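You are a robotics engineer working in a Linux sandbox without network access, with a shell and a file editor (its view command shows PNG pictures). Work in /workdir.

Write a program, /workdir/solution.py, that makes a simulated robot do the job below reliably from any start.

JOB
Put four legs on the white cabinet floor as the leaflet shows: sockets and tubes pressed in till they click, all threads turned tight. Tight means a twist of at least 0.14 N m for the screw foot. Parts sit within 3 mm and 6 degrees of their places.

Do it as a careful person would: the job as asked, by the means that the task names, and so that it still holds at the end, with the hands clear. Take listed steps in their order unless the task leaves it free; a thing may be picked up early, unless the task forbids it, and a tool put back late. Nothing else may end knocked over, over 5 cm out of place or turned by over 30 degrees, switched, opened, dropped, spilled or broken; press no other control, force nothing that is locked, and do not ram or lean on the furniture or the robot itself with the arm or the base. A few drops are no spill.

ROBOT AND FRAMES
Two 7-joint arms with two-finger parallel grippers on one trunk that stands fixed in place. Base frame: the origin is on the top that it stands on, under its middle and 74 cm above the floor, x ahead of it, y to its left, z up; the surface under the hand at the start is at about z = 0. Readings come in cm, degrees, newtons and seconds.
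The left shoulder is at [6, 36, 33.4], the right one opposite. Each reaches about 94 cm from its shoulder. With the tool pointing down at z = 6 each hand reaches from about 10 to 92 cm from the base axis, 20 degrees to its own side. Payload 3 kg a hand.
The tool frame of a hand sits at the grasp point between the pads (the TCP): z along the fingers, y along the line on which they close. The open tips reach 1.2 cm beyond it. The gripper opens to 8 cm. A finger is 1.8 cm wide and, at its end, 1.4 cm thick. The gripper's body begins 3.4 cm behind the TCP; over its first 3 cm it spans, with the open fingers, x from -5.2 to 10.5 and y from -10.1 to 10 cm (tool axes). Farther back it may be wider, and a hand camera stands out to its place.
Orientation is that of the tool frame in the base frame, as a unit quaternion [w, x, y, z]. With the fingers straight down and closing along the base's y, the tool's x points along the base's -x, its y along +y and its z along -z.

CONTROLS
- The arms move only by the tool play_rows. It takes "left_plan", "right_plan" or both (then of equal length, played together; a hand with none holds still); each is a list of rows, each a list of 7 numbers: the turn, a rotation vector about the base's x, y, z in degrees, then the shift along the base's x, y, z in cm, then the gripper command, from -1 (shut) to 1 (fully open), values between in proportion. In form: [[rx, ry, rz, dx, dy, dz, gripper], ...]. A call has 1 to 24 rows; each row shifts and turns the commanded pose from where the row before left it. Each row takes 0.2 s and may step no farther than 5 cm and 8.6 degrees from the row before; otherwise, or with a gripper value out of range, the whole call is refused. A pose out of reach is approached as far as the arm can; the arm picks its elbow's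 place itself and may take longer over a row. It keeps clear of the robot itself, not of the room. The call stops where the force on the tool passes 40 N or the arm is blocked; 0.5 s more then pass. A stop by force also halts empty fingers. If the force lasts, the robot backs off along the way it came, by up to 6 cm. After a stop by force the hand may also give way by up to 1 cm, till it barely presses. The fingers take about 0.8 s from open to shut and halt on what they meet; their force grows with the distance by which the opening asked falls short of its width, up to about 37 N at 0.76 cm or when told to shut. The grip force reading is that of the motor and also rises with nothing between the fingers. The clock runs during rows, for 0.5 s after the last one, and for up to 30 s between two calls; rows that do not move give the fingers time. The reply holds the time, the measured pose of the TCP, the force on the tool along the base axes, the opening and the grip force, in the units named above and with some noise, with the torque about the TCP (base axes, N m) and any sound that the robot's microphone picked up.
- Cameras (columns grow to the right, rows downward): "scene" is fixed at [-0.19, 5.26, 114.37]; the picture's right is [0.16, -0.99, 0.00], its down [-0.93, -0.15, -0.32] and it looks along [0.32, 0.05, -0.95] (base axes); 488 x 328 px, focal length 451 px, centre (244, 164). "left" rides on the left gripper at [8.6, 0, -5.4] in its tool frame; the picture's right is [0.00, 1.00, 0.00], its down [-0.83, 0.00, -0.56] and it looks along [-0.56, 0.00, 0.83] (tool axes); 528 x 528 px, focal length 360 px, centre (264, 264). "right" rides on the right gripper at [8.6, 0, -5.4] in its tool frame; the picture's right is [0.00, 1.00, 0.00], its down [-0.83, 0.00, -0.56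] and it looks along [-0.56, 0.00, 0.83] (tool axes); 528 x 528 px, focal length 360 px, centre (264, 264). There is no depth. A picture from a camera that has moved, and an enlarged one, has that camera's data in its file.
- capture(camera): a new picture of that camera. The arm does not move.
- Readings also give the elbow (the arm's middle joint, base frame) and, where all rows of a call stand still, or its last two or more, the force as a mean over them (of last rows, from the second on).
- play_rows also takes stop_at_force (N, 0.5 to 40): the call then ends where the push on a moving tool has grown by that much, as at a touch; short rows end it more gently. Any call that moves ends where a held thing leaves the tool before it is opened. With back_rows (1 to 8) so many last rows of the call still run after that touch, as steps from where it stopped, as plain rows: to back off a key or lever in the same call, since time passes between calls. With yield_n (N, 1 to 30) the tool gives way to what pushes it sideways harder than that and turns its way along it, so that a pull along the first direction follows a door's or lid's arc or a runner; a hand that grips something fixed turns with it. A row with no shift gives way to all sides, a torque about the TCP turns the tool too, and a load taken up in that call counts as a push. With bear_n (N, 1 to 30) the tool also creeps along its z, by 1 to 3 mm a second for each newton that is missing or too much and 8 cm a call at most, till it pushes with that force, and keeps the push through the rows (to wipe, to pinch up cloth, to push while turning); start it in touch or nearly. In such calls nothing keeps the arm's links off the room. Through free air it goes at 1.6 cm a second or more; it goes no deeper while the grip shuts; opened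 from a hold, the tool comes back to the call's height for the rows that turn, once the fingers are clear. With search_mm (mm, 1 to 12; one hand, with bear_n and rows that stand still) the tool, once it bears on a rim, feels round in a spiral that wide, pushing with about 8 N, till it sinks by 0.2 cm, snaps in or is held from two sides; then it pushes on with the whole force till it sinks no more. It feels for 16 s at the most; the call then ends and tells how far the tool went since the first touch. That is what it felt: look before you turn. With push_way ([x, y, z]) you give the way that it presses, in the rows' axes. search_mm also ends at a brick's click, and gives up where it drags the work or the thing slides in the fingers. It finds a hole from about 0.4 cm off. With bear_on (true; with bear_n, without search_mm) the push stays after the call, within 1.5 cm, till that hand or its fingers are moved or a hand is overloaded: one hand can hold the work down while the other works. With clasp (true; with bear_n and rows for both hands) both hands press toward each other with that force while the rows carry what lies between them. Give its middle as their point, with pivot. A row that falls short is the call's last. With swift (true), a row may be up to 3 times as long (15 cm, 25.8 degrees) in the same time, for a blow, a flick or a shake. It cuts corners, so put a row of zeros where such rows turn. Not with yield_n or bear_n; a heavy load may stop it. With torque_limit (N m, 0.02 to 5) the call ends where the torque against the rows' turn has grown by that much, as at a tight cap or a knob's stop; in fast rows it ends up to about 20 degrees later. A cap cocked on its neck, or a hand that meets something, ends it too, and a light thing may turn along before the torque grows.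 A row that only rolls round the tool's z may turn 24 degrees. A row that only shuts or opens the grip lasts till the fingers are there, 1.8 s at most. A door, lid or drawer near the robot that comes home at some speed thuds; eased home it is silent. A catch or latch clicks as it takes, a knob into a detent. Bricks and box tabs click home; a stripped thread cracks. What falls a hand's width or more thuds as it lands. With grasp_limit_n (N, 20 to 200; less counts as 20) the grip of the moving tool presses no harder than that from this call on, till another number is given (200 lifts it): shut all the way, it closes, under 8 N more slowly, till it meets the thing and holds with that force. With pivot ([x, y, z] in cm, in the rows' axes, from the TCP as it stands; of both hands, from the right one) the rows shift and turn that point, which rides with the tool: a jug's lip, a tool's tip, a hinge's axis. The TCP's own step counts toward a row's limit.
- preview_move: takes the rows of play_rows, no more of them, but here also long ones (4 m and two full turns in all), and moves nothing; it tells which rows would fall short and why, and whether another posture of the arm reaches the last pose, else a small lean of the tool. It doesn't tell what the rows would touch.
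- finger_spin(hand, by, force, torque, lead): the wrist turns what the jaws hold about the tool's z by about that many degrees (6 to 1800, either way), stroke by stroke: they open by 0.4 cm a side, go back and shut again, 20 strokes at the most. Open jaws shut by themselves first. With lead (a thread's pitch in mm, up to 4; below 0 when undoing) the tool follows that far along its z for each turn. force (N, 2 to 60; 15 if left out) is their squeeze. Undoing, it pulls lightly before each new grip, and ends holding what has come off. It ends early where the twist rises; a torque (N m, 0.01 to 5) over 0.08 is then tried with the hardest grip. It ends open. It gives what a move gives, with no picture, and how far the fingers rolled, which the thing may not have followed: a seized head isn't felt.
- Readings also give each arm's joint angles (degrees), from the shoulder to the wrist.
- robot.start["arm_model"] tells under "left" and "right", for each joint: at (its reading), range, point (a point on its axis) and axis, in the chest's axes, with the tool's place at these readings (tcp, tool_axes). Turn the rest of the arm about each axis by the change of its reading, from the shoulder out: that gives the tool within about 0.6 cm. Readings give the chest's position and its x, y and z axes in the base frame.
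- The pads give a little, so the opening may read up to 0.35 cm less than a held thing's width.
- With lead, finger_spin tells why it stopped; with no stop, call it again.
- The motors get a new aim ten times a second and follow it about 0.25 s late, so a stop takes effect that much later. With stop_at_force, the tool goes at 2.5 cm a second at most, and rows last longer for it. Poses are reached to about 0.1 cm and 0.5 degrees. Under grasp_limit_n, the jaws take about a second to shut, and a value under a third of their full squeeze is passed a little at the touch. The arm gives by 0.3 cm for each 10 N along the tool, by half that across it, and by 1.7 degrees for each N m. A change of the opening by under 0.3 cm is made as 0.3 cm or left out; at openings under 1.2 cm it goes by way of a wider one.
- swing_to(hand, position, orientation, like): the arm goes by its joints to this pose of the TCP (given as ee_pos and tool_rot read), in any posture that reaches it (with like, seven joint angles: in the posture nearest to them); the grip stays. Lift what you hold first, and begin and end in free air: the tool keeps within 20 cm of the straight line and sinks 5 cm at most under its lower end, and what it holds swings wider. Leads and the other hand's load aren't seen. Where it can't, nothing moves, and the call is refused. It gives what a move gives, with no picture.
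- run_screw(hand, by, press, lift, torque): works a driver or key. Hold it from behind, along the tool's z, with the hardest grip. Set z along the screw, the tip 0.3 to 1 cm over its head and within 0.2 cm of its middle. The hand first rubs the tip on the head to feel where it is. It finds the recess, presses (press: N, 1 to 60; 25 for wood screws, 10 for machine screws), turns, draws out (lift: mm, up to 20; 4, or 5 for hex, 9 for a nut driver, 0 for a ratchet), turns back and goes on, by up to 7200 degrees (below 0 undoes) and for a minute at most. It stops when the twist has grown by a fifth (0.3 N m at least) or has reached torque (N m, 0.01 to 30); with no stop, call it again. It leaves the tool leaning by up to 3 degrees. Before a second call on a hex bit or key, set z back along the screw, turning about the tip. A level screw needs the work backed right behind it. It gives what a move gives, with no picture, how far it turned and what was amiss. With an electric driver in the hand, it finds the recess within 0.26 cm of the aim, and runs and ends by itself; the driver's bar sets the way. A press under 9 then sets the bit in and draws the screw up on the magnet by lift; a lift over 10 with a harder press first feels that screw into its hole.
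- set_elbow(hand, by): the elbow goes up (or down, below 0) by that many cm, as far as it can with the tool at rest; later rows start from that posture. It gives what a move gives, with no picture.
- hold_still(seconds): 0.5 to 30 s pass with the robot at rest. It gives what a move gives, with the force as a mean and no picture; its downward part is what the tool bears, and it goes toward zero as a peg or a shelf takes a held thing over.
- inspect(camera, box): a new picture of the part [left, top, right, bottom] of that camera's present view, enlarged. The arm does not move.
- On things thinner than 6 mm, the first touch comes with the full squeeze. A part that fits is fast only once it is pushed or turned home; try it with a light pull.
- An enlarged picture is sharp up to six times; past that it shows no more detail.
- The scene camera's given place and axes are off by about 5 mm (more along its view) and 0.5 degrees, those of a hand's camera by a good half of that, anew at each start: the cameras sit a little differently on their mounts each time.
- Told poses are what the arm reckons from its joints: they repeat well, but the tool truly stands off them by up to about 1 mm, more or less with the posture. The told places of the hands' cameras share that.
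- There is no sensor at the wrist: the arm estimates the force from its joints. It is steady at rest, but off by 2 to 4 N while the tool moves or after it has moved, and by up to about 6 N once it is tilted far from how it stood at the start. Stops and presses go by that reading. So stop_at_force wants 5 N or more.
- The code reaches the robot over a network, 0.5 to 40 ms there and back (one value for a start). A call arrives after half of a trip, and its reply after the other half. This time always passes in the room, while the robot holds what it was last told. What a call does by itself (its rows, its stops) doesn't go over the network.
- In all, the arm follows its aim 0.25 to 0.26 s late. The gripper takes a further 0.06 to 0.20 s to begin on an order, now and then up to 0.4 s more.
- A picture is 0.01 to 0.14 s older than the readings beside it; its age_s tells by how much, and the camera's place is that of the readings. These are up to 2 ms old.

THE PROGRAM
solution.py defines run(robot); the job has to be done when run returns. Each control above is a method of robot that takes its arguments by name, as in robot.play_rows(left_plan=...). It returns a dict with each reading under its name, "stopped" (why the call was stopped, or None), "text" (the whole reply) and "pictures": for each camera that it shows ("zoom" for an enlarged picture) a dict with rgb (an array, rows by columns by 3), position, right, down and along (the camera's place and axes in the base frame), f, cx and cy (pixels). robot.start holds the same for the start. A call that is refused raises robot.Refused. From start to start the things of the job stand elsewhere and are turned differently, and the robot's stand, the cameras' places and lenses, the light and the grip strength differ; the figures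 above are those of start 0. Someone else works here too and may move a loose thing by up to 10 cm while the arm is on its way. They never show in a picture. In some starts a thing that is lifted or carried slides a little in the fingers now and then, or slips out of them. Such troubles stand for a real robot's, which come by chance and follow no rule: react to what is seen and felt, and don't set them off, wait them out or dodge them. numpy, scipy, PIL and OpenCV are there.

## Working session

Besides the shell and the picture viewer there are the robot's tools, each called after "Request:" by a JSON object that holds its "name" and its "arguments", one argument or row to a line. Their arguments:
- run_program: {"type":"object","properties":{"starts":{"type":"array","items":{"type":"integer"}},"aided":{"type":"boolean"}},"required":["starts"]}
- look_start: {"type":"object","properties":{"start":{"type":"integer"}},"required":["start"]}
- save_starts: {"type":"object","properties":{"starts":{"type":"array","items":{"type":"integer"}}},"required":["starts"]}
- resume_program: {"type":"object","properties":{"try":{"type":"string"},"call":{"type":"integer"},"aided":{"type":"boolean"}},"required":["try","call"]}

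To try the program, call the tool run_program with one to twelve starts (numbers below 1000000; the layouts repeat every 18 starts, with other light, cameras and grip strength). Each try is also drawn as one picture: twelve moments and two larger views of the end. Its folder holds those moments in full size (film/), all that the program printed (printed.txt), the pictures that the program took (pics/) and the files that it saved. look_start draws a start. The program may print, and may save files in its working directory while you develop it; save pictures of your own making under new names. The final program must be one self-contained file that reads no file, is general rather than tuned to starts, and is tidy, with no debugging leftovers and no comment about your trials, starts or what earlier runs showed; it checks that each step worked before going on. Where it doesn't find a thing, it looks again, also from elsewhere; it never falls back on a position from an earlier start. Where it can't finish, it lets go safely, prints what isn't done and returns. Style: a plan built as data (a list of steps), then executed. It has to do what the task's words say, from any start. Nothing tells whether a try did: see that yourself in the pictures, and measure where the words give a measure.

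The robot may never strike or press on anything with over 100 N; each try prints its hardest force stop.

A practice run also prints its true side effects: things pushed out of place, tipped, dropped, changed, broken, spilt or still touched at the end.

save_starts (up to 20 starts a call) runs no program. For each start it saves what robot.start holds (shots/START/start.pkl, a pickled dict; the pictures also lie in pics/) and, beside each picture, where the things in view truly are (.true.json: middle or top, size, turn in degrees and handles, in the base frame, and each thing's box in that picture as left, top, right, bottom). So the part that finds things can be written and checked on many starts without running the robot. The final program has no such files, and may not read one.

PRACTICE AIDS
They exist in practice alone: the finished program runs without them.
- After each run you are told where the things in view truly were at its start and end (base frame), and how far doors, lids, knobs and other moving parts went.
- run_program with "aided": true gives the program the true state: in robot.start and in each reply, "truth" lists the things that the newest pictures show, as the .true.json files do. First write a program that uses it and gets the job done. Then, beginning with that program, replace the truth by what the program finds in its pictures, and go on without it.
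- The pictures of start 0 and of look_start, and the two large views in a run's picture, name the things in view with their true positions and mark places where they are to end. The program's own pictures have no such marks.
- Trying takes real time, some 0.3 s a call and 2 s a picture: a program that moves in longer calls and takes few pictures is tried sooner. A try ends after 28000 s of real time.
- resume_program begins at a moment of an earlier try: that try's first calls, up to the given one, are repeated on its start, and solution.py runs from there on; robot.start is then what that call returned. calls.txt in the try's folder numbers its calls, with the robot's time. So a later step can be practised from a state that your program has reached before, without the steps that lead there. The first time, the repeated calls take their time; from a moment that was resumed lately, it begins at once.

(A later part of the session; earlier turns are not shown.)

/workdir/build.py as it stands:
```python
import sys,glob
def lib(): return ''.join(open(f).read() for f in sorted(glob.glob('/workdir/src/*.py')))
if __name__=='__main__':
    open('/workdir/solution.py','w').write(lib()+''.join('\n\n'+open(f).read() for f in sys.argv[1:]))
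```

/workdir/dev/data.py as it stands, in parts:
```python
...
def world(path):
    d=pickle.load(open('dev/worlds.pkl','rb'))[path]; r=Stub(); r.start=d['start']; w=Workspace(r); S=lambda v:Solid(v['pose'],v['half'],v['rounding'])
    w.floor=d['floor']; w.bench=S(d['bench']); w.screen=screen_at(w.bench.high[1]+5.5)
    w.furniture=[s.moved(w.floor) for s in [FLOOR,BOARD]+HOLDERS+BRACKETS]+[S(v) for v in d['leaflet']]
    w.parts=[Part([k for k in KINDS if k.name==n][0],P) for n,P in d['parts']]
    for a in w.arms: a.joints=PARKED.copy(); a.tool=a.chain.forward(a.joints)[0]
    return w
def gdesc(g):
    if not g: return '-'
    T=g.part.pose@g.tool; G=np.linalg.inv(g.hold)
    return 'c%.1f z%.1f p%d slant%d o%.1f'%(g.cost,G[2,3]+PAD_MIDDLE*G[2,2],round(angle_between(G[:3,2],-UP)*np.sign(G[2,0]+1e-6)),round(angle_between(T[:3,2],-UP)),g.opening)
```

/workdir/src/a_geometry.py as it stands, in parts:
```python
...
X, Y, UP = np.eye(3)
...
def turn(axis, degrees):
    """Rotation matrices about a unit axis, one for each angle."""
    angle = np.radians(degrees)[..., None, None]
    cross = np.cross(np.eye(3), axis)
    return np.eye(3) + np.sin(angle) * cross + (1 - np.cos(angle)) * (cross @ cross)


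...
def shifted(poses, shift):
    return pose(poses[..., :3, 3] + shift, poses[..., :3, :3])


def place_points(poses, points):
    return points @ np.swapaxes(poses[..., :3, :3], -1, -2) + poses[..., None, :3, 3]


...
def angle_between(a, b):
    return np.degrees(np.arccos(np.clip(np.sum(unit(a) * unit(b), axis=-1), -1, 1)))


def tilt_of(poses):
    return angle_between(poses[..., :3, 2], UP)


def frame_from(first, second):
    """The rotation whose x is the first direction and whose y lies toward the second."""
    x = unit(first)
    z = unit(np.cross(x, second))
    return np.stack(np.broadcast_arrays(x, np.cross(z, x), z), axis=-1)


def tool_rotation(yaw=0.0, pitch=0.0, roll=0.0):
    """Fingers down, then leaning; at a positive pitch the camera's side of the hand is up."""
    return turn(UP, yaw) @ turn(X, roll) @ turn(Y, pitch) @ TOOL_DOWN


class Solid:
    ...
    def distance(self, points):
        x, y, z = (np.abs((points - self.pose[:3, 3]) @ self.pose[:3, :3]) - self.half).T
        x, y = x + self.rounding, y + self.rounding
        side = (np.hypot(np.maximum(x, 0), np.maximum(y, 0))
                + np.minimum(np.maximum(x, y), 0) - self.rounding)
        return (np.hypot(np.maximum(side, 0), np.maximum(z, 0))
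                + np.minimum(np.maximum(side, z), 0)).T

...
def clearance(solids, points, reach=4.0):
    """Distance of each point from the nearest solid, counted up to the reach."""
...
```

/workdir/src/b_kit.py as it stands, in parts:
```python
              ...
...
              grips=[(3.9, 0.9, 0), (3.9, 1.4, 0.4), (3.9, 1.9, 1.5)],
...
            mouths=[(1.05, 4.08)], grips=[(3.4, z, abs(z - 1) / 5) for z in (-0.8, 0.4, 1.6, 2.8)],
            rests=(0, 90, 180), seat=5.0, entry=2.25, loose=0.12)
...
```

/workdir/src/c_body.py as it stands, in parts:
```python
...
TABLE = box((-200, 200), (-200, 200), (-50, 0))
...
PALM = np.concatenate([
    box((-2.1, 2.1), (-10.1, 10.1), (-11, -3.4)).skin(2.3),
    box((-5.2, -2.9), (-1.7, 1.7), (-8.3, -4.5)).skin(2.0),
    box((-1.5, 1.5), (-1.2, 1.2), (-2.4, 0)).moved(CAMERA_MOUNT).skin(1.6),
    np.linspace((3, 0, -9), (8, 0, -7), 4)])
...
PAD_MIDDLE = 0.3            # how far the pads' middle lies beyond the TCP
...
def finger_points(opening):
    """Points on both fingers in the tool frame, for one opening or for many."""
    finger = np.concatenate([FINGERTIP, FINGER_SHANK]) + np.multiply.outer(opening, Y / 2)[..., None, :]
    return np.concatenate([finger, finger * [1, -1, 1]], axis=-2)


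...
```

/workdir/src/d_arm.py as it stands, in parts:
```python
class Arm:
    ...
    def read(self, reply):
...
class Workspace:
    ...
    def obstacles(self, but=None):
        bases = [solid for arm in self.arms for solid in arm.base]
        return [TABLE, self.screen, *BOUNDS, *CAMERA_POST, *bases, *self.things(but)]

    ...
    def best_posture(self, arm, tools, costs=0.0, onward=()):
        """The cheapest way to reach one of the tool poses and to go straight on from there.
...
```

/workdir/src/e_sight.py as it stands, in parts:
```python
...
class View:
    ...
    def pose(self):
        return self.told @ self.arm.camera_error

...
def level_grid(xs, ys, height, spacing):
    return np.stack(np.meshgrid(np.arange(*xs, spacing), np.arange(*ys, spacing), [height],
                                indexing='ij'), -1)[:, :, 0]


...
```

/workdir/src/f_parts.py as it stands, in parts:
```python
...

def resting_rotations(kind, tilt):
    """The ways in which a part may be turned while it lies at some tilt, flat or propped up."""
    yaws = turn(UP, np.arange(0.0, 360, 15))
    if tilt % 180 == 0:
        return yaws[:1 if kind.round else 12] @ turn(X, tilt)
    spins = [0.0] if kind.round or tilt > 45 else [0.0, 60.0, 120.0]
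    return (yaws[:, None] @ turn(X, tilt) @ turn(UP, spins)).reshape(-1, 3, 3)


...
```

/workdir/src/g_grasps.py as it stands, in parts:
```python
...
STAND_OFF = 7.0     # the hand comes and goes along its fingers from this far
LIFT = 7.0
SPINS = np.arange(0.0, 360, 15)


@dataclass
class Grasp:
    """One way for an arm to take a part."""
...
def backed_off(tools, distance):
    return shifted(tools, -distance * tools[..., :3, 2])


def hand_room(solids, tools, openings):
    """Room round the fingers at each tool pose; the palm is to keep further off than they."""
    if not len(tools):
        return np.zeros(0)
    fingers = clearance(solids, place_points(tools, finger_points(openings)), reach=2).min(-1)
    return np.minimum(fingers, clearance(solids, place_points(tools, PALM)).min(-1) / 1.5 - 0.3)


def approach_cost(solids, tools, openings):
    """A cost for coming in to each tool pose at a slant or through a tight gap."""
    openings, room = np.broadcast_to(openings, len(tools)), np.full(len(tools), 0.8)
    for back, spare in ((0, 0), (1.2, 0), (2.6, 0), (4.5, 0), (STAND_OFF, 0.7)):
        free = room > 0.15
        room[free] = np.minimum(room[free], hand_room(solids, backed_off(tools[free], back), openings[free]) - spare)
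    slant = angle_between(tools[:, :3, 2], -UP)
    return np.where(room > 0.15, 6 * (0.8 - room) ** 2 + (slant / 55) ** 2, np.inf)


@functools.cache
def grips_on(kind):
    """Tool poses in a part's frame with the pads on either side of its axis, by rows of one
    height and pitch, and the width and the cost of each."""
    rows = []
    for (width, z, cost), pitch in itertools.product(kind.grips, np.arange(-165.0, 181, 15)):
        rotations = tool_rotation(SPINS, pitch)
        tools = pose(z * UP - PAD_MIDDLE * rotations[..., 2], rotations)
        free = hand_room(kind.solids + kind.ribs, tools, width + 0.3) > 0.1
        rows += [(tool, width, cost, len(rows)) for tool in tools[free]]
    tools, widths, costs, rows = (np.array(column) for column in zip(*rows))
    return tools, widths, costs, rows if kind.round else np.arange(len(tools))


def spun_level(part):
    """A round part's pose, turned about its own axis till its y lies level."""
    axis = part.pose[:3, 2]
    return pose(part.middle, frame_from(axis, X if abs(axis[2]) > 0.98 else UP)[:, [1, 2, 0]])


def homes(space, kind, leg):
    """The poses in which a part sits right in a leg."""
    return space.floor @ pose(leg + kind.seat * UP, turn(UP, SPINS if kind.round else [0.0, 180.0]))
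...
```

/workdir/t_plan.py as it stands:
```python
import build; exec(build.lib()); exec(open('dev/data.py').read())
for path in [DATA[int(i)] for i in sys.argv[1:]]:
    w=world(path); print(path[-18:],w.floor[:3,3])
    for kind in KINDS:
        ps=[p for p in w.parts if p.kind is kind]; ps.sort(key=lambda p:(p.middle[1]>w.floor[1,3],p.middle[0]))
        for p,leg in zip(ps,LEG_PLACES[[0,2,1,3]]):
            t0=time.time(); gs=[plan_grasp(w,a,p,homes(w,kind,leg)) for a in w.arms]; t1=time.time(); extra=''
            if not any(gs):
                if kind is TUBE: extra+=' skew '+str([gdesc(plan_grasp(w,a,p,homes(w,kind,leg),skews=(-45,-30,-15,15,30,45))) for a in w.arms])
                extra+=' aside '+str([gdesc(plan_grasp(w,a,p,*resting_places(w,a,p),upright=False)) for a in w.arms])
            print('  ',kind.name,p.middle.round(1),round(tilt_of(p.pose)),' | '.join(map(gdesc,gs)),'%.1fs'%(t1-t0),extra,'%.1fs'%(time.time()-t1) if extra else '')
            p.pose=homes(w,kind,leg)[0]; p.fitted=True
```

View /workdir/pics/m1.png

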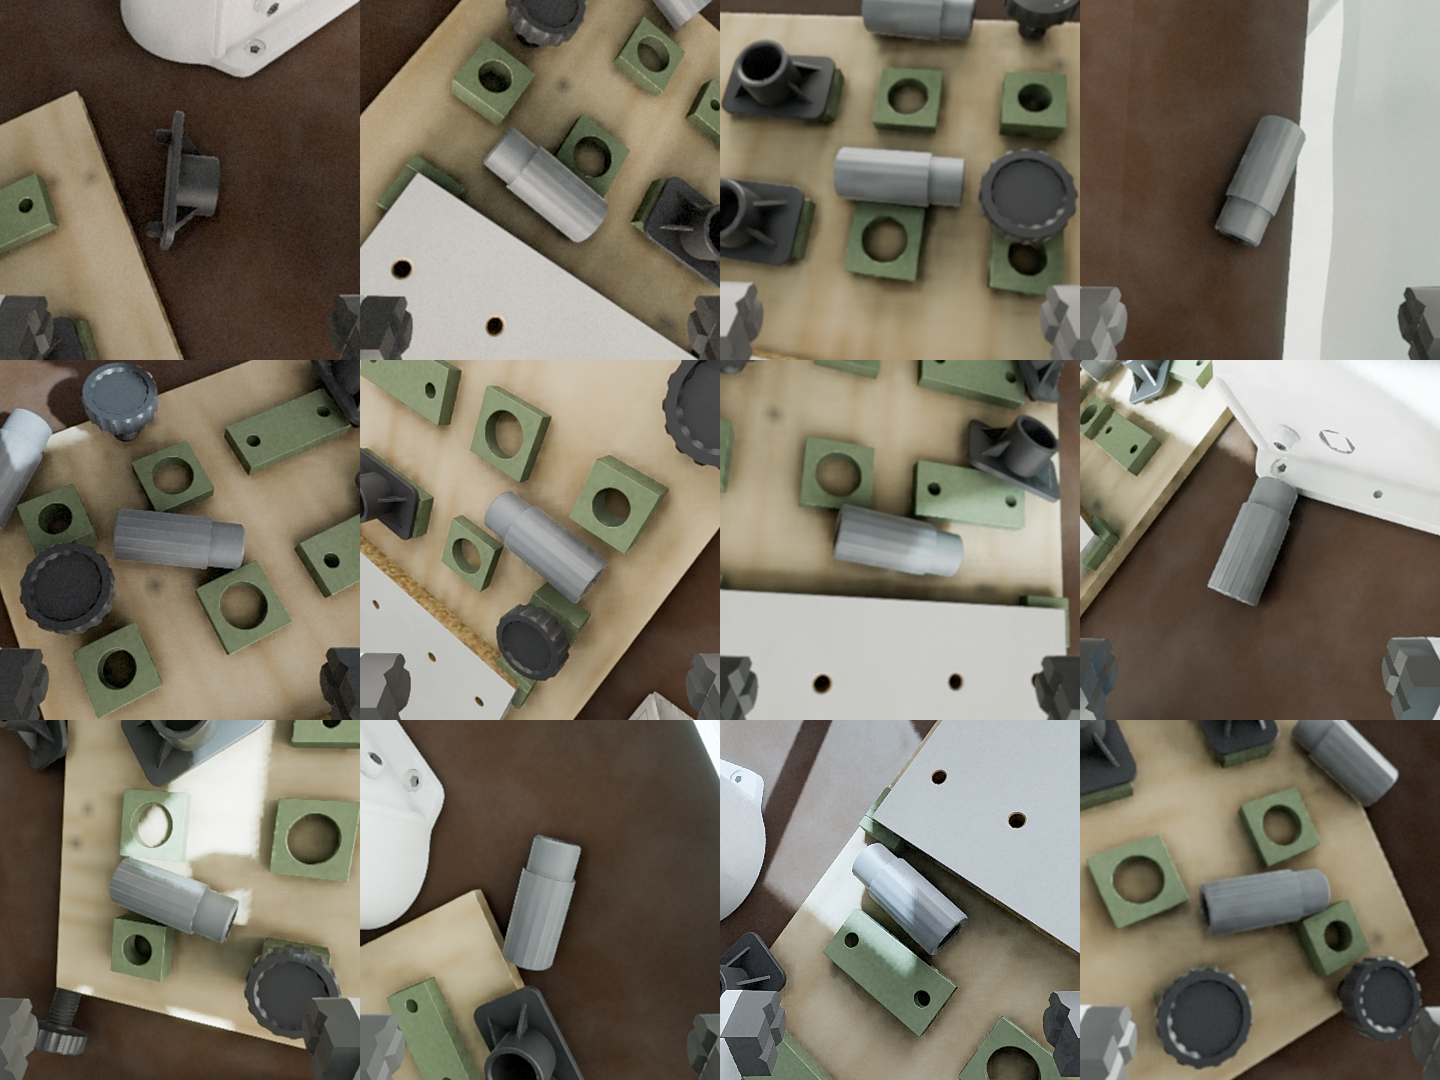

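```bash
cd /workdir && python - <<'EOF'
s=open('src/b_kit.py').read()
s=s.replace("grips=[(3.4, z, abs(z - 1) / 5) for z in (-0.8, 0.4, 1.6, 2.8)],","grips=[(3.4, z, abs(z - 1) / 5) for z in (-1, 0, 1, 2, 3.1)] + [(3.0, -3.2, 1)],")
s=s.replace("(3.9, 1.9, 1.5)]","(3.9, 1.8, 1.5)]")
open('src/b_kit.py','w').write(s)
s=open('src/g_grasps.py').read()
a=s.index('def hand_room(')
s=s[:a]+'''def hand_room(solids, tools, openings):
    """Room round the fingers at each tool pose; the palm is to keep further off than they."""
    room, openings = np.full(len(tools), AMPLE_ROOM), np.broadcast_to(openings, len(tools))
    if len(tools):
        room = clearance(solids, place_points(tools, finger_points(openings)), reach=2).min(-1)
    free = room > 0
    if free.any():
        palm = clearance(solids, place_points(tools[free], PALM), reach=3).min(-1)
        room[free] = np.minimum(room[free], palm / 1.5 - 0.2)
    return room


def slant_cost(directions):
    return (angle_between(directions, -UP) / 55) ** 2


def approach_cost(solids, tools, openings):
    """A cost for coming in to each tool pose at a slant or through a tight gap."""
    openings, room = np.broadcast_to(openings, len(tools)), np.full(len(tools), AMPLE_ROOM)
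    for back, spare in ((0, 0), (1.2, 0), (2.6, 0), (4.5, 0), (STAND_OFF, 0.7)):
        free = room > LEAST_ROOM
        gaps = hand_room(solids, backed_off(tools[free], back), openings[free])
        room[free] = np.minimum(room[free], gaps - spare)
    return np.where(room > LEAST_ROOM, 6 * (AMPLE_ROOM - room) ** 2 + slant_cost(tools[:, :3, 2]), np.inf)


@functools.cache
def grips_on(kind):
    """Tool poses in a part's frame that put the pads on either side of its axis.

    With each come the hold that it gives, its width and cost, and a number that it shares
    with the grips that give the same hold. Where there is no room to reach well past the axis,
    the ends of the pads will do.
    """
    found = []
    for (width, z, cost), (short, extra), pitch in itertools.product(
            kind.grips, ((0, 0), (0.5, 1.5), (0.9, 5)), np.arange(-165.0, 181, 15)):
        rotations = tool_rotation(SPINS, pitch)
        tools = pose(z * UP - (PAD_MIDDLE + short) * rotations[..., 2], rotations)
        first = len(found)
        for tool in tools[hand_room(kind.solids + kind.ribs, tools, width + 0.3) > 0.1]:
            if not short or z < kind.top - 1 or abs(pitch) > 50:
                found.append((tool, np.linalg.inv(tools[0] if kind.round else tool), width, cost + extra,
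                              first if kind.round else len(found)))
    return [np.array(column) for column in zip(*found)]


def spun_level(part):
    """A round part's pose, turned about its own axis till its y lies level."""
    axis = part.pose[:3, 2]
    return pose(part.middle, frame_from(axis, X if abs(axis[2]) > 0.98 else UP)[:, [1, 2, 0]])


def homes(space, kind, leg):
    """The poses in which a part sits right in a leg."""
    return space.floor @ pose(leg + kind.seat * UP, turn(UP, SPINS if kind.round else [0.0, 180.0]))


def open_spots(space, arm, part):
    """A few level spots with room round them, well in from the bench's edges, and their costs."""
    board = space.furniture[1]
    spots = level_grid((15, 80), (-70, 70), -3, 3).reshape(-1, 3)
    from_edge, inland = board.distance(spots), -space.bench.distance(spots - 20 * UP)
    spots[:, 2] = np.where(from_edge < 0, board.high[2], 0)
    others = [solid for solid in space.obstacles(but=part) if solid not in (TABLE, board)]
    room = clearance(others, spots + UP, reach=12)
    reach = np.linalg.norm((spots - arm.chain.shoulder)[:, :2], axis=1)
    costs = (np.abs(reach - 52) / 15 + (12 - room) / 4 + np.maximum(0, 8 - from_edge) / 8
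             + np.linalg.norm(spots - part.middle, axis=1) / 80 + space.random.random(len(spots)) / 3)
    costs[(np.abs(from_edge) < 4.5) | (room < 5.5) | (inland < 10)] = np.inf
    chosen = []
    while len(chosen) < 3 and np.isfinite(costs.min()):
        chosen.append((spots[np.argmin(costs)], costs.min()))
        costs[np.linalg.norm(spots - chosen[-1][0], axis=1) < 8] = np.inf
    return chosen


def resting_places(space, arm, part):
    """Poses for laying a part down in the open, as nearly upright as may be, and their costs."""
    kind, poses, costs = part.kind, [], []
    for (spot, cost), tilt in itertools.product(open_spots(space, arm, part), kind.rests[:-1]):
        for yaw, way in itertools.product(SPINS[::2], (1, -1) if tilt else (1,)):
            rotation = turn(UP, yaw) @ turn(Y if kind.round else X, way * tilt)
            poses.append(pose(spot - (kind.points @ rotation[2]).min() * UP, rotation))
            costs.append(cost + tilt / 30)
    return np.reshape(poses, (-1, 4, 4)), np.array(costs)


def plan_release(space, arm, part, hold, width, targets, costs=0.0):
    """The best way to bring a held part down onto one of some poses and to draw back from it.

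    The answer is the cost, that pose, and the joints for waiting above it; or None.
    """
    tools = targets @ np.linalg.inv(hold)
    steep = tools[:, 2, 2] < 0.1
    costs = np.broadcast_to(costs, len(tools))[steep]
    targets, tools, solids = targets[steep], tools[steep], space.obstacles(but=part)
    costs = costs + approach_cost(solids, tools, width + LET_GO)
    above = shifted(tools, (part.kind.entry + 3.5) * UP)
    free = np.isfinite(costs)
    free[free] = hand_room(solids, above[free], width) > 1
    found = space.best_posture(arm, above[free], costs[free], [tools[free], backed_off(tools[free], STAND_OFF)])
    return found and (found[0], targets[free][found[1]], found[2][0])


def release_estimate(kind, holds, targets, costs):
    """For each hold, about what it costs to put the part down with the palm above the ground."""
    costs = np.broadcast_to(costs, len(targets))
    order = np.argsort(costs)
    order = order[np.unique(np.round(targets[order, 2, :3], 2) + 0.0, axis=0, return_index=True)[1]]
    tools = pose(rotation=targets[order, None, :3, :3]) @ np.linalg.inv(holds)
    ground = (targets[order, 2, :3] @ kind.points.T).min(1)
    heights = (tools[..., 2, :3] @ PALM[::2].T).min(-1) + tools[..., 2, 3] - ground[:, None]
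    return np.where((heights > 0.5) & (tools[..., 2, 2] < 0.1),
                    slant_cost(tools[..., :3, 2]) + costs[order, None], np.inf).min(0, initial=np.inf)


def plan_grasp(space, arm, part, targets, target_costs=0.0, skews=(0,), fitting=True):
    """The best grasp by which an arm can take a part and bring it to one of some poses, or None.

    A skewed grasp meets a lying tube askew and lets the fingers turn it square as they shut.
    For fitting, the fingers have to be clear of the end that goes in.
    """
    if part.kind.round:
        part.pose = spun_level(part)
    grips, holds, widths, costs, rows = grips_on(part.kind)
    onward = release_estimate(part.kind, holds, targets, target_costs)
    usable = np.isfinite(onward) & (grips[:, :3, 2] @ part.pose[2, :3] < -0.2)
    if fitting:
        usable &= (widths == part.kind.grips[0][0]) & (costs < 5)
    which, skew, spare = (grid.ravel() for grid in np.meshgrid(np.flatnonzero(usable), skews, [2.2, 1.0]))
    tools = part.pose @ grips[which]
    tools[:, :3, :3] = turn(UP, skew) @ tools[:, :3, :3]
    openings = np.minimum((widths[which] + 1.8 * np.abs(np.sin(np.radians(skew)))) / np.cos(np.radians(skew)) + spare, 8)
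    total = costs[which] + onward[which] + np.abs(skew) / 10 + approach_cost(space.obstacles(), tools, openings)
    free = np.isfinite(total)
    lifted = hand_room(space.obstacles(but=part), shifted(tools[free], LIFT / 2 * UP), widths[which[free]])
    total[free] += np.where(lifted > 0.3, 0, np.inf)
    best, tried = None, 0
    while tried < (4 if best else 24) and np.isfinite(total).any():
        tried += 1
        free = np.argsort(total)[:min(120, np.isfinite(total).sum())]
        found = space.best_posture(arm, backed_off(tools[free], STAND_OFF), total[free],
                                   [tools[free], shifted(tools[free], LIFT * UP)])
        if not found:
            total[free] = np.inf
            continue
        index = free[found[1]]
        grip = which[index]
        total[rows[which] == rows[grip]] = np.inf
        release = plan_release(space, arm, part, holds[grip], widths[grip], targets, target_costs)
        cost = found[0] - onward[grip] + release[0] if release else np.inf
        if cost < (best.cost if best else np.inf):
            best = Grasp(arm, part, np.linalg.inv(part.pose) @ tools[index], holds[grip],
                         widths[grip], openings[index], found[2][0], cost)
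    return best
'''
s=s.replace("LIFT = 7.0\n","LIFT = 7.0\nLET_GO = 1.6        # how much wider than a part the fingers open to let it go\nLEAST_ROOM, AMPLE_ROOM = 0.15, 0.8\n")
s=s.replace("if not short or z < kind.top - 1 or abs(pitch) > 50:\n                found.append((tool, np.linalg.inv(tools[0] if kind.round else tool), width, cost + extra,\n                              first if kind.round else len(found)))","found.append((tool, np.linalg.inv(tools[0] if kind.round else tool), width, cost + extra,\n                          first if kind.round else len(found)))")
s=s.replace('''        rotations = tool_rotation(SPINS, pitch)
''','''        if short and not 40 < abs(pitch) < 140:
            continue
        rotations = tool_rotation(SPINS, pitch)
''')
open('src/g_grasps.py','w').write(s)
s=open('src/f_parts.py').read()
s=s.replace('''def resting_rotations(''','''def grounded(part, furniture):
    """A part's pose, put right down on the bench or the board if it all but lies there."""
    gap = clearance([TABLE, *furniture[:2]], place_points(part.pose, part.kind.points)).min()
    return shifted(part.pose, -gap * UP) if abs(gap) < 0.25 else part.pose


def resting_rotations(''')
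open('src/f_parts.py','w').write(s)
EOF
sed -i 's/upright=False/fitting=False/' t_plan.py
sed -i "s/^    for a in w.arms: a.joints=PARKED.copy()/    for p in w.parts: p.pose=grounded(p,w.furniture)\n&/" dev/data.py
python - <<'EOF'
s=open('/workdir/dev/data.py').read()
a=s.index('def gdesc')
s=s[:a]+'''def gdesc(g):
    if not g: return '-'
    T=g.part.pose@g.tool; G=np.linalg.inv(g.hold); k=np.hypot(*G[:2,3])/max(np.hypot(*G[:2,2]),1e-6) if np.hypot(*G[:2,2])>0.01 else .3
    return 'c%.1f z%.1f s%.1f p%d slant%d o%.1f'%(g.cost,G[2,3]+k*G[2,2],k-.3,round(angle_between(G[:3,2],-UP)*np.sign(G[2,0]+1e-6)),round(angle_between(T[:3,2],-UP)),g.opening)
'''
open('/workdir/dev/data.py','w').write(s)
s=open('/workdir/t_plan.py').read()
s=s.replace("if not any(gs):","if not any(g and g.cost<9 for g in gs):").replace("if kind is TUBE: extra+=' skew '+str([gdesc(plan_grasp(w,a,p,homes(w,kind,leg),skews=(-45,-30,-15,15,30,45))) for a in w.arms])","pass")
s=s.replace("            print('  ',kind","                if \"['-', '-']\" in extra: extra+=' skew '+str([gdesc(plan_grasp(w,a,p,*resting_places(w,a,p),fitting=False,skews=(-40,-20,20,40))) for a in w.arms])\n            if extra or kind is TUBE and tilt_of(p.pose)>20: print('  ',kind")
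open('/workdir/t_plan.py','w').write(s)
EOF
export OMP_NUM_THREADS=1 OPENBLAS_NUM_THREADS=1; python t_plan.py 0 1 2 3 > a.txt 2>&1 & python t_plan.py 4 5 6 7 > b.txt 2>&1; wait; cat a.txt b.txt
```

```text
0_start12/data.pkl [33.64 12.03  3.3 ]
   socket [ 14.3 -19.9   2.4] 105 - | - 0.3s  aside ['c11.6 z1.8 s0.5 p-90 slant21 o4.9', '-'] 0.4s
   tube [40.  -8.5  3.2] 91 - | - 0.4s  aside ['c9.3 z-1.0 s0.5 p105 slant14 o4.4', 'c8.7 z-1.0 s0.5 p105 slant14 o4.4'] 1.2s
   tube [ 40.9 -29.4   3.2] 91 c4.6 z1.0 s0.0 p75 slant22 o5.6 | c6.6 z1.0 s0.0 p75 slant16 o4.4 0.7s  
   tube [38.  53.8  3.3] 88 c4.7 z1.0 s0.0 p75 slant19 o5.6 | - 0.5s  
   tube [38.4 40.6  3.2] 90 c8.5 z2.0 s0.5 p75 slant21 o4.4 | - 0.4s  
0_start13/data.pkl [33.61  2.15  3.3 ]
   tube [42.2 24.1  3.5] 90 c4.8 z3.1 s0.0 p75 slant15 o5.6 | c3.9 z3.1 s0.0 p75 slant15 o5.6 0.8s  
   tube [46.3 47.9  2.4] 101 c4.8 z3.1 s0.0 p90 slant11 o5.6 | - 0.4s  
   foot [30.6 56.3  2.3] 178 - | - 0.0s  aside ['c7.3 z-1.4 s-0.0 p-120 slant60 o4.2', '-'] 0.8s
0_start14/data.pkl [33.68 12.04  3.3 ]
   tube [ 51.2 -27.7   3.1] 89 c6.2 z3.1 s0.0 p75 slant14 o5.6 | c4.3 z3.1 s0.0 p60 slant29 o5.6 0.7s  
   tube [27.8 68.6  1.7] 90 - | - 0.1s  aside ['c10.2 z-3.2 s0.5 p120 slant33 o4.0', '-'] 0.7s
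0_start15/data.pkl [33.67 12.08  3.3 ]
   tube [ 39.8 -18.1   3.2] 89 c10.0 z2.0 s0.5 p90 slant1 o4.4 | c10.7 z2.0 s0.5 p90 slant1 o5.6 0.2s  aside ['c8.1 z0.0 s0.5 p-90 slant15 o4.4', 'c7.5 z0.0 s0.5 p-90 slant15 o4.4'] 1.3s
   tube [ 48.4 -28.3   3.2] 89 c5.9 z-1.0 s0.0 p60 slant29 o4.4 | c5.7 z-1.0 s0.0 p60 slant29 o4.4 0.5s  
   tube [33.9 69.3  1.7] 90 c6.2 z3.1 s-0.0 p-45 slant45 o5.6 | - 0.4s  
   tube [43.8 42.1  3.2] 90 - | - 0.1s  aside ['c6.9 z-1.0 s0.0 p-90 slant0 o4.4', 'c12.9 z-3.2 s0.5 p105 slant21 o4.0'] 1.5s
0_start17/data.pkl [33.71 12.06  3.3 ]
   tube [33.8 -8.2  3.3] 92 - | - 0.4s  aside ['c8.1 z1.0 s0.0 p-90 slant2 o4.4', 'c7.6 z1.0 s0.0 p90 slant2 o4.4'] 1.3s
   tube [46.6 52.4  3.2] 90 c3.6 z3.1 s0.0 p60 slant33 o5.6 | - 0.4s  
   foot [62.2 45.1  2.3] 178 - | - 0.0s  aside ['c7.4 z-1.4 s-0.0 p-120 slant62 o4.2', '-'] 0.6s
20_start2/data.pkl [28.72  2.    3.3 ]
   tube [  2.  -22.6   1.7] 89 - | - 0.3s  aside ['-', 'c14.2 z2.0 s0.5 p90 slant15 o4.4'] 0.9s
   tube [ 37.7 -30.8   3.3] 88 - | - 0.1s  aside ['c6.4 z-3.2 s0.0 p-90 slant2 o5.2', 'c7.7 z-3.2 s0.0 p90 slant2 o5.2'] 1.0s
   tube [16.7 49.4  1.8] 88 - | - 0.1s  aside ['-', '-'] skew ['c11.7 z3.1 s0.5 p-45 slant45 o5.3', '-'] 2.6s
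   tube [34.9 30.7  3.2] 91 c7.8 z3.1 s0.5 p75 slant16 o5.6 | c8.1 z3.1 s0.5 p75 slant16 o5.6 0.8s  
20_start7/data.pkl [33.67 -7.9   3.3 ]
   tube [ 26.2 -27.5   3.2] 91 - | - 0.1s  aside ['-', '-'] skew ['c15.1 z-3.2 s0.5 p75 slant21 o4.8', 'c17.2 z-3.2 s0.5 p75 slant21 o4.8'] 3.4s
   tube [48.8 23.   3.2] 91 c4.2 z2.0 s0.0 p-45 slant46 o5.6 | c6.7 z2.0 s0.0 p90 slant1 o4.4 0.7s  
20_start9/data.pkl [33.71  2.06  3.3 ]
   tube [ 42.7 -26.5   3.2] 89 c7.4 z1.0 s0.5 p75 slant20 o4.4 | c4.7 z2.0 s-0.0 p60 slant29 o5.6 0.8s  
   tube [ 52.6 -47.2   1.8] 91 - | c3.5 z1.0 s0.0 p75 slant16 o5.6 0.5s  
   tube [34.7 44.1  3.2] 89 c3.5 z2.0 s-0.0 p60 slant29 o5.6 | - 0.5s  
   tube [42.3 33.4  3.4] 92 c9.2 z1.0 s0.5 p75 slant23 o4.4 | - 0.9s  aside ['c6.4 z1.0 s0.0 p105 slant13 o5.6', 'c7.0 z1.0 s0.0 p90 slant2 o5.6'] 1.3s
   foot [ 53.9 -52.6   2.3] 178 - | - 0.0s  aside ['-', 'c6.9 z-1.4 s-0.0 p-120 slant59 o4.2'] 0.8s
```

```bash
cd /workdir && wc -l src/*.py && cat build.py && cat src/a_geometry.py src/b_kit.py
```

```text
  180 src/a_geometry.py
   91 src/b_kit.py
  156 src/c_body.py
  283 src/d_arm.py
  224 src/e_sight.py
  249 src/f_parts.py
  187 src/g_grasps.py
 1370 total
import sys,glob
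def lib(): return ''.join(open(f).read() for f in sorted(glob.glob('/workdir/src/*.py')))
if __name__=='__main__':
    open('/workdir/solution.py','w').write(lib()+''.join('\n\n'+open(f).read() for f in sys.argv[1:]))
"""Put four legs (socket, tube, screw foot) on the white cabinet floor.

The hand cameras find the floor by its holes and the loose parts by their outlines. Every
grasp and every path is planned against that picture of the table, and every step is checked
by sight, sound or touch before the next one begins.

Lengths are in cm and angles in degrees. A pose is a 4 x 4 matrix in the base frame.
"""
import functools
import itertools
from dataclasses import dataclass, field

import cv2
import numpy as np
from scipy.optimize import least_squares
from scipy.sparse.csgraph import dijkstra
from scipy.spatial.distance import cdist
from scipy.spatial.transform import Rotation


class Setback(Exception):
    """A step did not work out; it may be tried again after a fresh look."""


# --------------------------------------------------------------------------------------------
# Geometry
# --------------------------------------------------------------------------------------------

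X, Y, UP = np.eye(3)
TOOL_DOWN = np.diag([-1.0, 1.0, -1.0])


def unit(vectors):
    return vectors / np.maximum(np.linalg.norm(vectors, axis=-1, keepdims=True), 1e-9)


def turn(axis, degrees):
    """Rotation matrices about a unit axis, one for each angle."""
    angle = np.radians(degrees)[..., None, None]
    cross = np.cross(np.eye(3), axis)
    return np.eye(3) + np.sin(angle) * cross + (1 - np.cos(angle)) * (cross @ cross)


def pose(position=(0, 0, 0), rotation=np.eye(3)):
    position = np.asarray(position, float)
    result = np.zeros(np.broadcast_shapes(position.shape[:-1], rotation.shape[:-2]) + (4, 4))
    result[..., :3, :3], result[..., :3, 3], result[..., 3, 3] = rotation, position, 1
    return result


def nudge(six):
    """The pose given by a shift (cm) and a rotation vector (radians)."""
    return pose(six[:3], Rotation.from_rotvec(six[3:]).as_matrix())


def shifted(poses, shift):
    return pose(poses[..., :3, 3] + shift, poses[..., :3, :3])


def place_points(poses, points):
    return points @ np.swapaxes(poses[..., :3, :3], -1, -2) + poses[..., None, :3, 3]


def difference(start, end):
    """Shift (cm) and rotation vector (degrees) that lead from one pose to another."""
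    rotation = end[..., :3, :3] @ np.swapaxes(start[..., :3, :3], -1, -2)
    return (end[..., :3, 3] - start[..., :3, 3],
            Rotation.from_matrix(rotation).as_rotvec(degrees=True))


def angle_between(a, b):
    return np.degrees(np.arccos(np.clip(np.sum(unit(a) * unit(b), axis=-1), -1, 1)))


def tilt_of(poses):
    return angle_between(poses[..., :3, 2], UP)


def frame_from(first, second):
    """The rotation whose x is the first direction and whose y lies toward the second."""
    x = unit(first)
    z = unit(np.cross(x, second))
    return np.stack(np.broadcast_arrays(x, np.cross(z, x), z), axis=-1)


def tool_rotation(yaw=0.0, pitch=0.0, roll=0.0):
    """Fingers down, then leaning; at a positive pitch the camera's side of the hand is up."""
    return turn(UP, yaw) @ turn(X, roll) @ turn(Y, pitch) @ TOOL_DOWN


class Solid:
    """A box with rounded upright edges; fully rounded, it is a cylinder."""

    def __init__(self, where, half, rounding=0.0):
        self.pose, self.half, self.rounding = where, np.asarray(half, float), rounding
        reach = np.abs(where[:3, :3]) @ self.half
        self.low, self.high = where[:3, 3] - reach, where[:3, 3] + reach

    def moved(self, by):
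        return Solid(by @ self.pose, self.half, self.rounding)

    def distance(self, points):
        x, y, z = (np.abs((points - self.pose[:3, 3]) @ self.pose[:3, :3]) - self.half).T
        x, y = x + self.rounding, y + self.rounding
        side = (np.hypot(np.maximum(x, 0), np.maximum(y, 0))
                + np.minimum(np.maximum(x, y), 0) - self.rounding)
        return (np.hypot(np.maximum(side, 0), np.maximum(z, 0))
                + np.minimum(np.maximum(side, z), 0)).T

    def blocks(self, points, eye):
        """Whether the solid stands between each point and an eye."""
        start = self.pose[:3, :3].T @ (points - self.pose[:3, 3]).T
        way = self.pose[:3, :3].T @ (eye - points).T + 1e-9
        middles, spans = -start / way, np.abs((self.half[:, None] - 0.03) / way)
        enter, leave = (middles - spans).max(0, initial=0), (middles + spans).min(0, initial=1)
        nearest = np.clip(-np.sum(start[:2] * way[:2], 0) / np.sum(way[:2] ** 2, 0), enter, leave)
        radius = np.hypot(*self.half[:2] - self.rounding) + self.rounding - 0.03
        return (enter < leave) & (np.hypot(*start[:2] + nearest * way[:2]) < radius)

    def outline(self, spacing):
        """Points round the cross-section and their outward normals, in the solid's frame."""
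        inner = self.half[:2] - self.rounding
        count = max(2, round(self.rounding * np.pi / 2 / spacing))
        corner = (np.arange(count) + 0.5) * 90 / count
        points, normals = [], []
        for quarter, sign in enumerate(([1, 1], [-1, 1], [-1, -1], [1, -1])):
            arc = turn(UP, 90 * quarter + corner)[:, :2, 0]
            if self.rounding:
                points.append(inner * sign + self.rounding * arc)
                normals.append(arc)
            out, along = turn(UP, 90.0 * quarter)[:2, :2].T
            steps = int(np.ceil(2 * inner[1 - quarter % 2] / spacing))
            offsets = ((np.arange(steps) + 0.5) * 2 / max(steps, 1) - 1) * inner[1 - quarter % 2]
            points.append(out * self.half[:2] + offsets[:, None] * along)
            normals.append(np.tile(out, (steps, 1)))
        return [np.pad(np.concatenate(rows), ((0, 0), (0, 1))) for rows in (points, normals)]

    def rims(self, spacing=0.5):
        """Points round both end faces: enough to span the solid."""
        ring = (self.outline(spacing)[0] if self.rounding else
                np.array([[1, 1, 0], [1, -1, 0], [-1, 1, 0], [-1, -1, 0]]) * self.half)
        return place_points(self.pose, np.concatenate([ring + UP * self.half, ring - UP * self.half]))

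    def skin(self, spacing):
        """Points all over the surface of a plain box."""
        steps = [np.linspace(-1, 1, int(np.ceil(2 * h / spacing)) + 1) for h in self.half]
        grid = np.array(list(itertools.product(*steps)))
        return place_points(self.pose, grid[np.abs(grid).max(1) == 1] * self.half)


def box(xs, ys, zs, rounding=0.0):
    spans = np.array([xs, ys, zs], float)
    return Solid(pose(spans.mean(1)), np.abs(spans[:, 1] - spans[:, 0]) / 2, rounding)


def cylinder(radius, zs, x=0.0, y=0.0):
    return box((x - radius, x + radius), (y - radius, y + radius), zs, radius)


def clearance(solids, points, reach=4.0):
    """Distance of each point from the nearest solid, counted up to the reach."""
    flat = points.reshape(-1, 3)
    gaps = np.full(len(flat), float(reach))
    x, y, z = np.ascontiguousarray(flat.T)
    low, high = flat.min(0) - reach, flat.max(0) + reach
    for solid in solids:
        if (solid.low > high).any() or (solid.high < low).any():
            continue
        (x0, y0, z0), (x1, y1, z1) = solid.low - reach, solid.high + reach
        near = np.flatnonzero((x > x0) & (x < x1) & (y > y0) & (y < y1) & (z > z0) & (z < z1))
        gaps[near] = np.minimum(gaps[near], solid.distance(flat[near]))
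    return gaps.reshape(points.shape[:-1])


def ball_gaps(points, centres, radii):
    """Distance of each point from the nearest of some balls."""
    squared = (np.sum(points ** 2, -1)[..., :, None] + np.sum(centres ** 2, -1)[..., None, :]
               - 2 * points @ np.swapaxes(centres, -1, -2))
    return (np.sqrt(np.maximum(squared, 0)) - radii).min(-1)



# --------------------------------------------------------------------------------------------
# The kit
# --------------------------------------------------------------------------------------------

EDGE_SPACING = 0.3


@dataclass(eq=False)
class Kind:
    """The shape of a part. Its origin is its middle; z points up once it is fitted."""
    name: str
    solids: list
    mouths: list = field(default_factory=list)      # (radius, z) of rims round its hollows
    ribs: list = field(default_factory=list)        # in the fingers' way, but hard to see
    grips: list = field(default_factory=list)       # (width, z, cost) where the pads may hold it
    rests: tuple = ()       # tilts about its x at which it lies still on a flat top
    round: bool = True      # it fits at any turn about its z; else at two, half a turn apart
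    seat: float = 0.0       # height of its middle over the floor's top when it is home
    entry: float = 0.0      # it meets the mouth of its place this far above home
    loose: float = 0.0      # and slides in without force until this far above home

    def __post_init__(self):
        self.points = np.concatenate([solid.rims(1.0) for solid in self.solids])
        self.edges = [edges_of(solid) for solid in self.solids]
        self.edges += [edges_of(cylinder(radius, (z - 0.01, z)))[:, -1:] for radius, z in self.mouths]


def edges_of(solid):
    """Rings round a solid from end to end, as points and the normals of its side there."""
    ring, normals = solid.outline(EDGE_SPACING)
    heights = np.linspace(-1, 1, int(2 * solid.half[2] / EDGE_SPACING) + 2) * solid.half[2]
    order = np.argsort(np.arctan2(ring[:, 1], ring[:, 0]))
    points = ring[order] + heights[:, None, None] * UP + solid.pose[:3, 3]
    return np.stack(np.broadcast_arrays(points, normals[order]))


def socket_rib(angle):
    slope = pose((2.2, 0, 0), turn(Y, 50.0))
    return box((-1.1, 1.1), (-0.15, 0.15), (-0.4, 0.4)).moved(pose(rotation=turn(UP, angle)) @ slope)


SOCKET = Kind('socket',
              [box((-4.13, 4.13), (-2.63, 2.63), (-1.05, -0.59), 0.8), cylinder(1.95, (-0.59, 2.02)),
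               cylinder(0.46, (-2.07, -1.07), x=3.2), cylinder(0.46, (-2.07, -1.07), x=-3.2)],
              mouths=[(1.52, 2.02)], ribs=[socket_rib(a) for a in (25.0, -25.0, 155.0, -155.0)],
              grips=[(3.9, 0.9, 0), (3.9, 1.4, 0.4), (3.9, 1.8, 1.5)],
              rests=(0, 25, 104, 180), round=False,
              seat=1.07, entry=1.0, loose=0.12)
TUBE = Kind('tube', [cylinder(1.72, (-1.9, 4.06)), cylinder(1.5, (-4.04, -1.9))],
            mouths=[(1.05, 4.08)], grips=[(3.4, z, abs(z - 1) / 5) for z in (-1, 0, 1, 2, 3.1)] + [(3.0, -3.2, 1)],
            rests=(0, 90, 180), seat=5.0, entry=2.25, loose=0.12)
FOOT = Kind('foot', [cylinder(2.51, (0.8, 2.2)), cylinder(1.0, (-2.22, 0.8))],
            mouths=[(1.98, 2.28)], grips=[(5.1, 1.5, 0), (2.0, -0.7, 0.3), (2.0, -1.4, 0.8)],
            rests=(0, 64, 90, 180), seat=8.42, entry=3.0, loose=1.2)
KINDS = (SOCKET, TUBE, FOOT)
THREAD_PITCH = 0.3
TIGHTENING_TORQUE = 0.35    # N m: over the 0.14 asked for by more than the reading's doubt

LEAFLET = Kind('leaflet', [
    box((-0.1, 0.1), (-21, 21), (-28.2, 0)).moved(pose((0, 0, 26.5), turn(Y, lean)))
    for lean in (20.0, -20.0)] + [box((-9.7, 9.7), (-21, 21), (-0.1, 0.2))])

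# The floor's frame has its origin in the middle of its top face.
FLOOR_HEIGHT = 3.3
LEG_PLACES = np.array([(x, y, 0.0) for x in (-7.5, 7.5) for y in (-11.5, 11.5)])
HOLES = np.concatenate([LEG_PLACES - 3.2 * X, LEG_PLACES + 3.2 * X])
HOLE_RADIUS = 0.48
FLOOR = box((-13.2, 13.2), (-16.5, 16.5), (-9, 0))
BOARD = box((-14.7, 18.3), (-43, 43), (-9, -1.8))
HOLDERS = [box((x - length / 2, x + length / 2), (y - width / 2, y + width / 2), (-1.8, top))
           for x, length, width, top in ((-5.7, 9, 4.2, -0.5), (4.3, 4.6, 4.6, -0.6), (13, 4.2, 4.2, 0.2))
           for y in (-35, -24.5, 24.5, 35)]
BRACKETS = [box((x * 10.2, x * 14.2), (y * 13.5, y * 17.5), (-1.8, -0.7))
            for x in (-1, 1) for y in (-1, 1)]


@dataclass(eq=False)
class Part:
    kind: Kind
    pose: np.ndarray
    fitted: bool = False    # it stands in its place on the floor
    quality: float = 0.0    # how well the pictures bear out its pose

    @property
    def middle(self):
        return self.pose[:3, 3]

    def solids(self):
        return [solid.moved(self.pose) for solid in self.kind.solids + self.kind.ribs]
```

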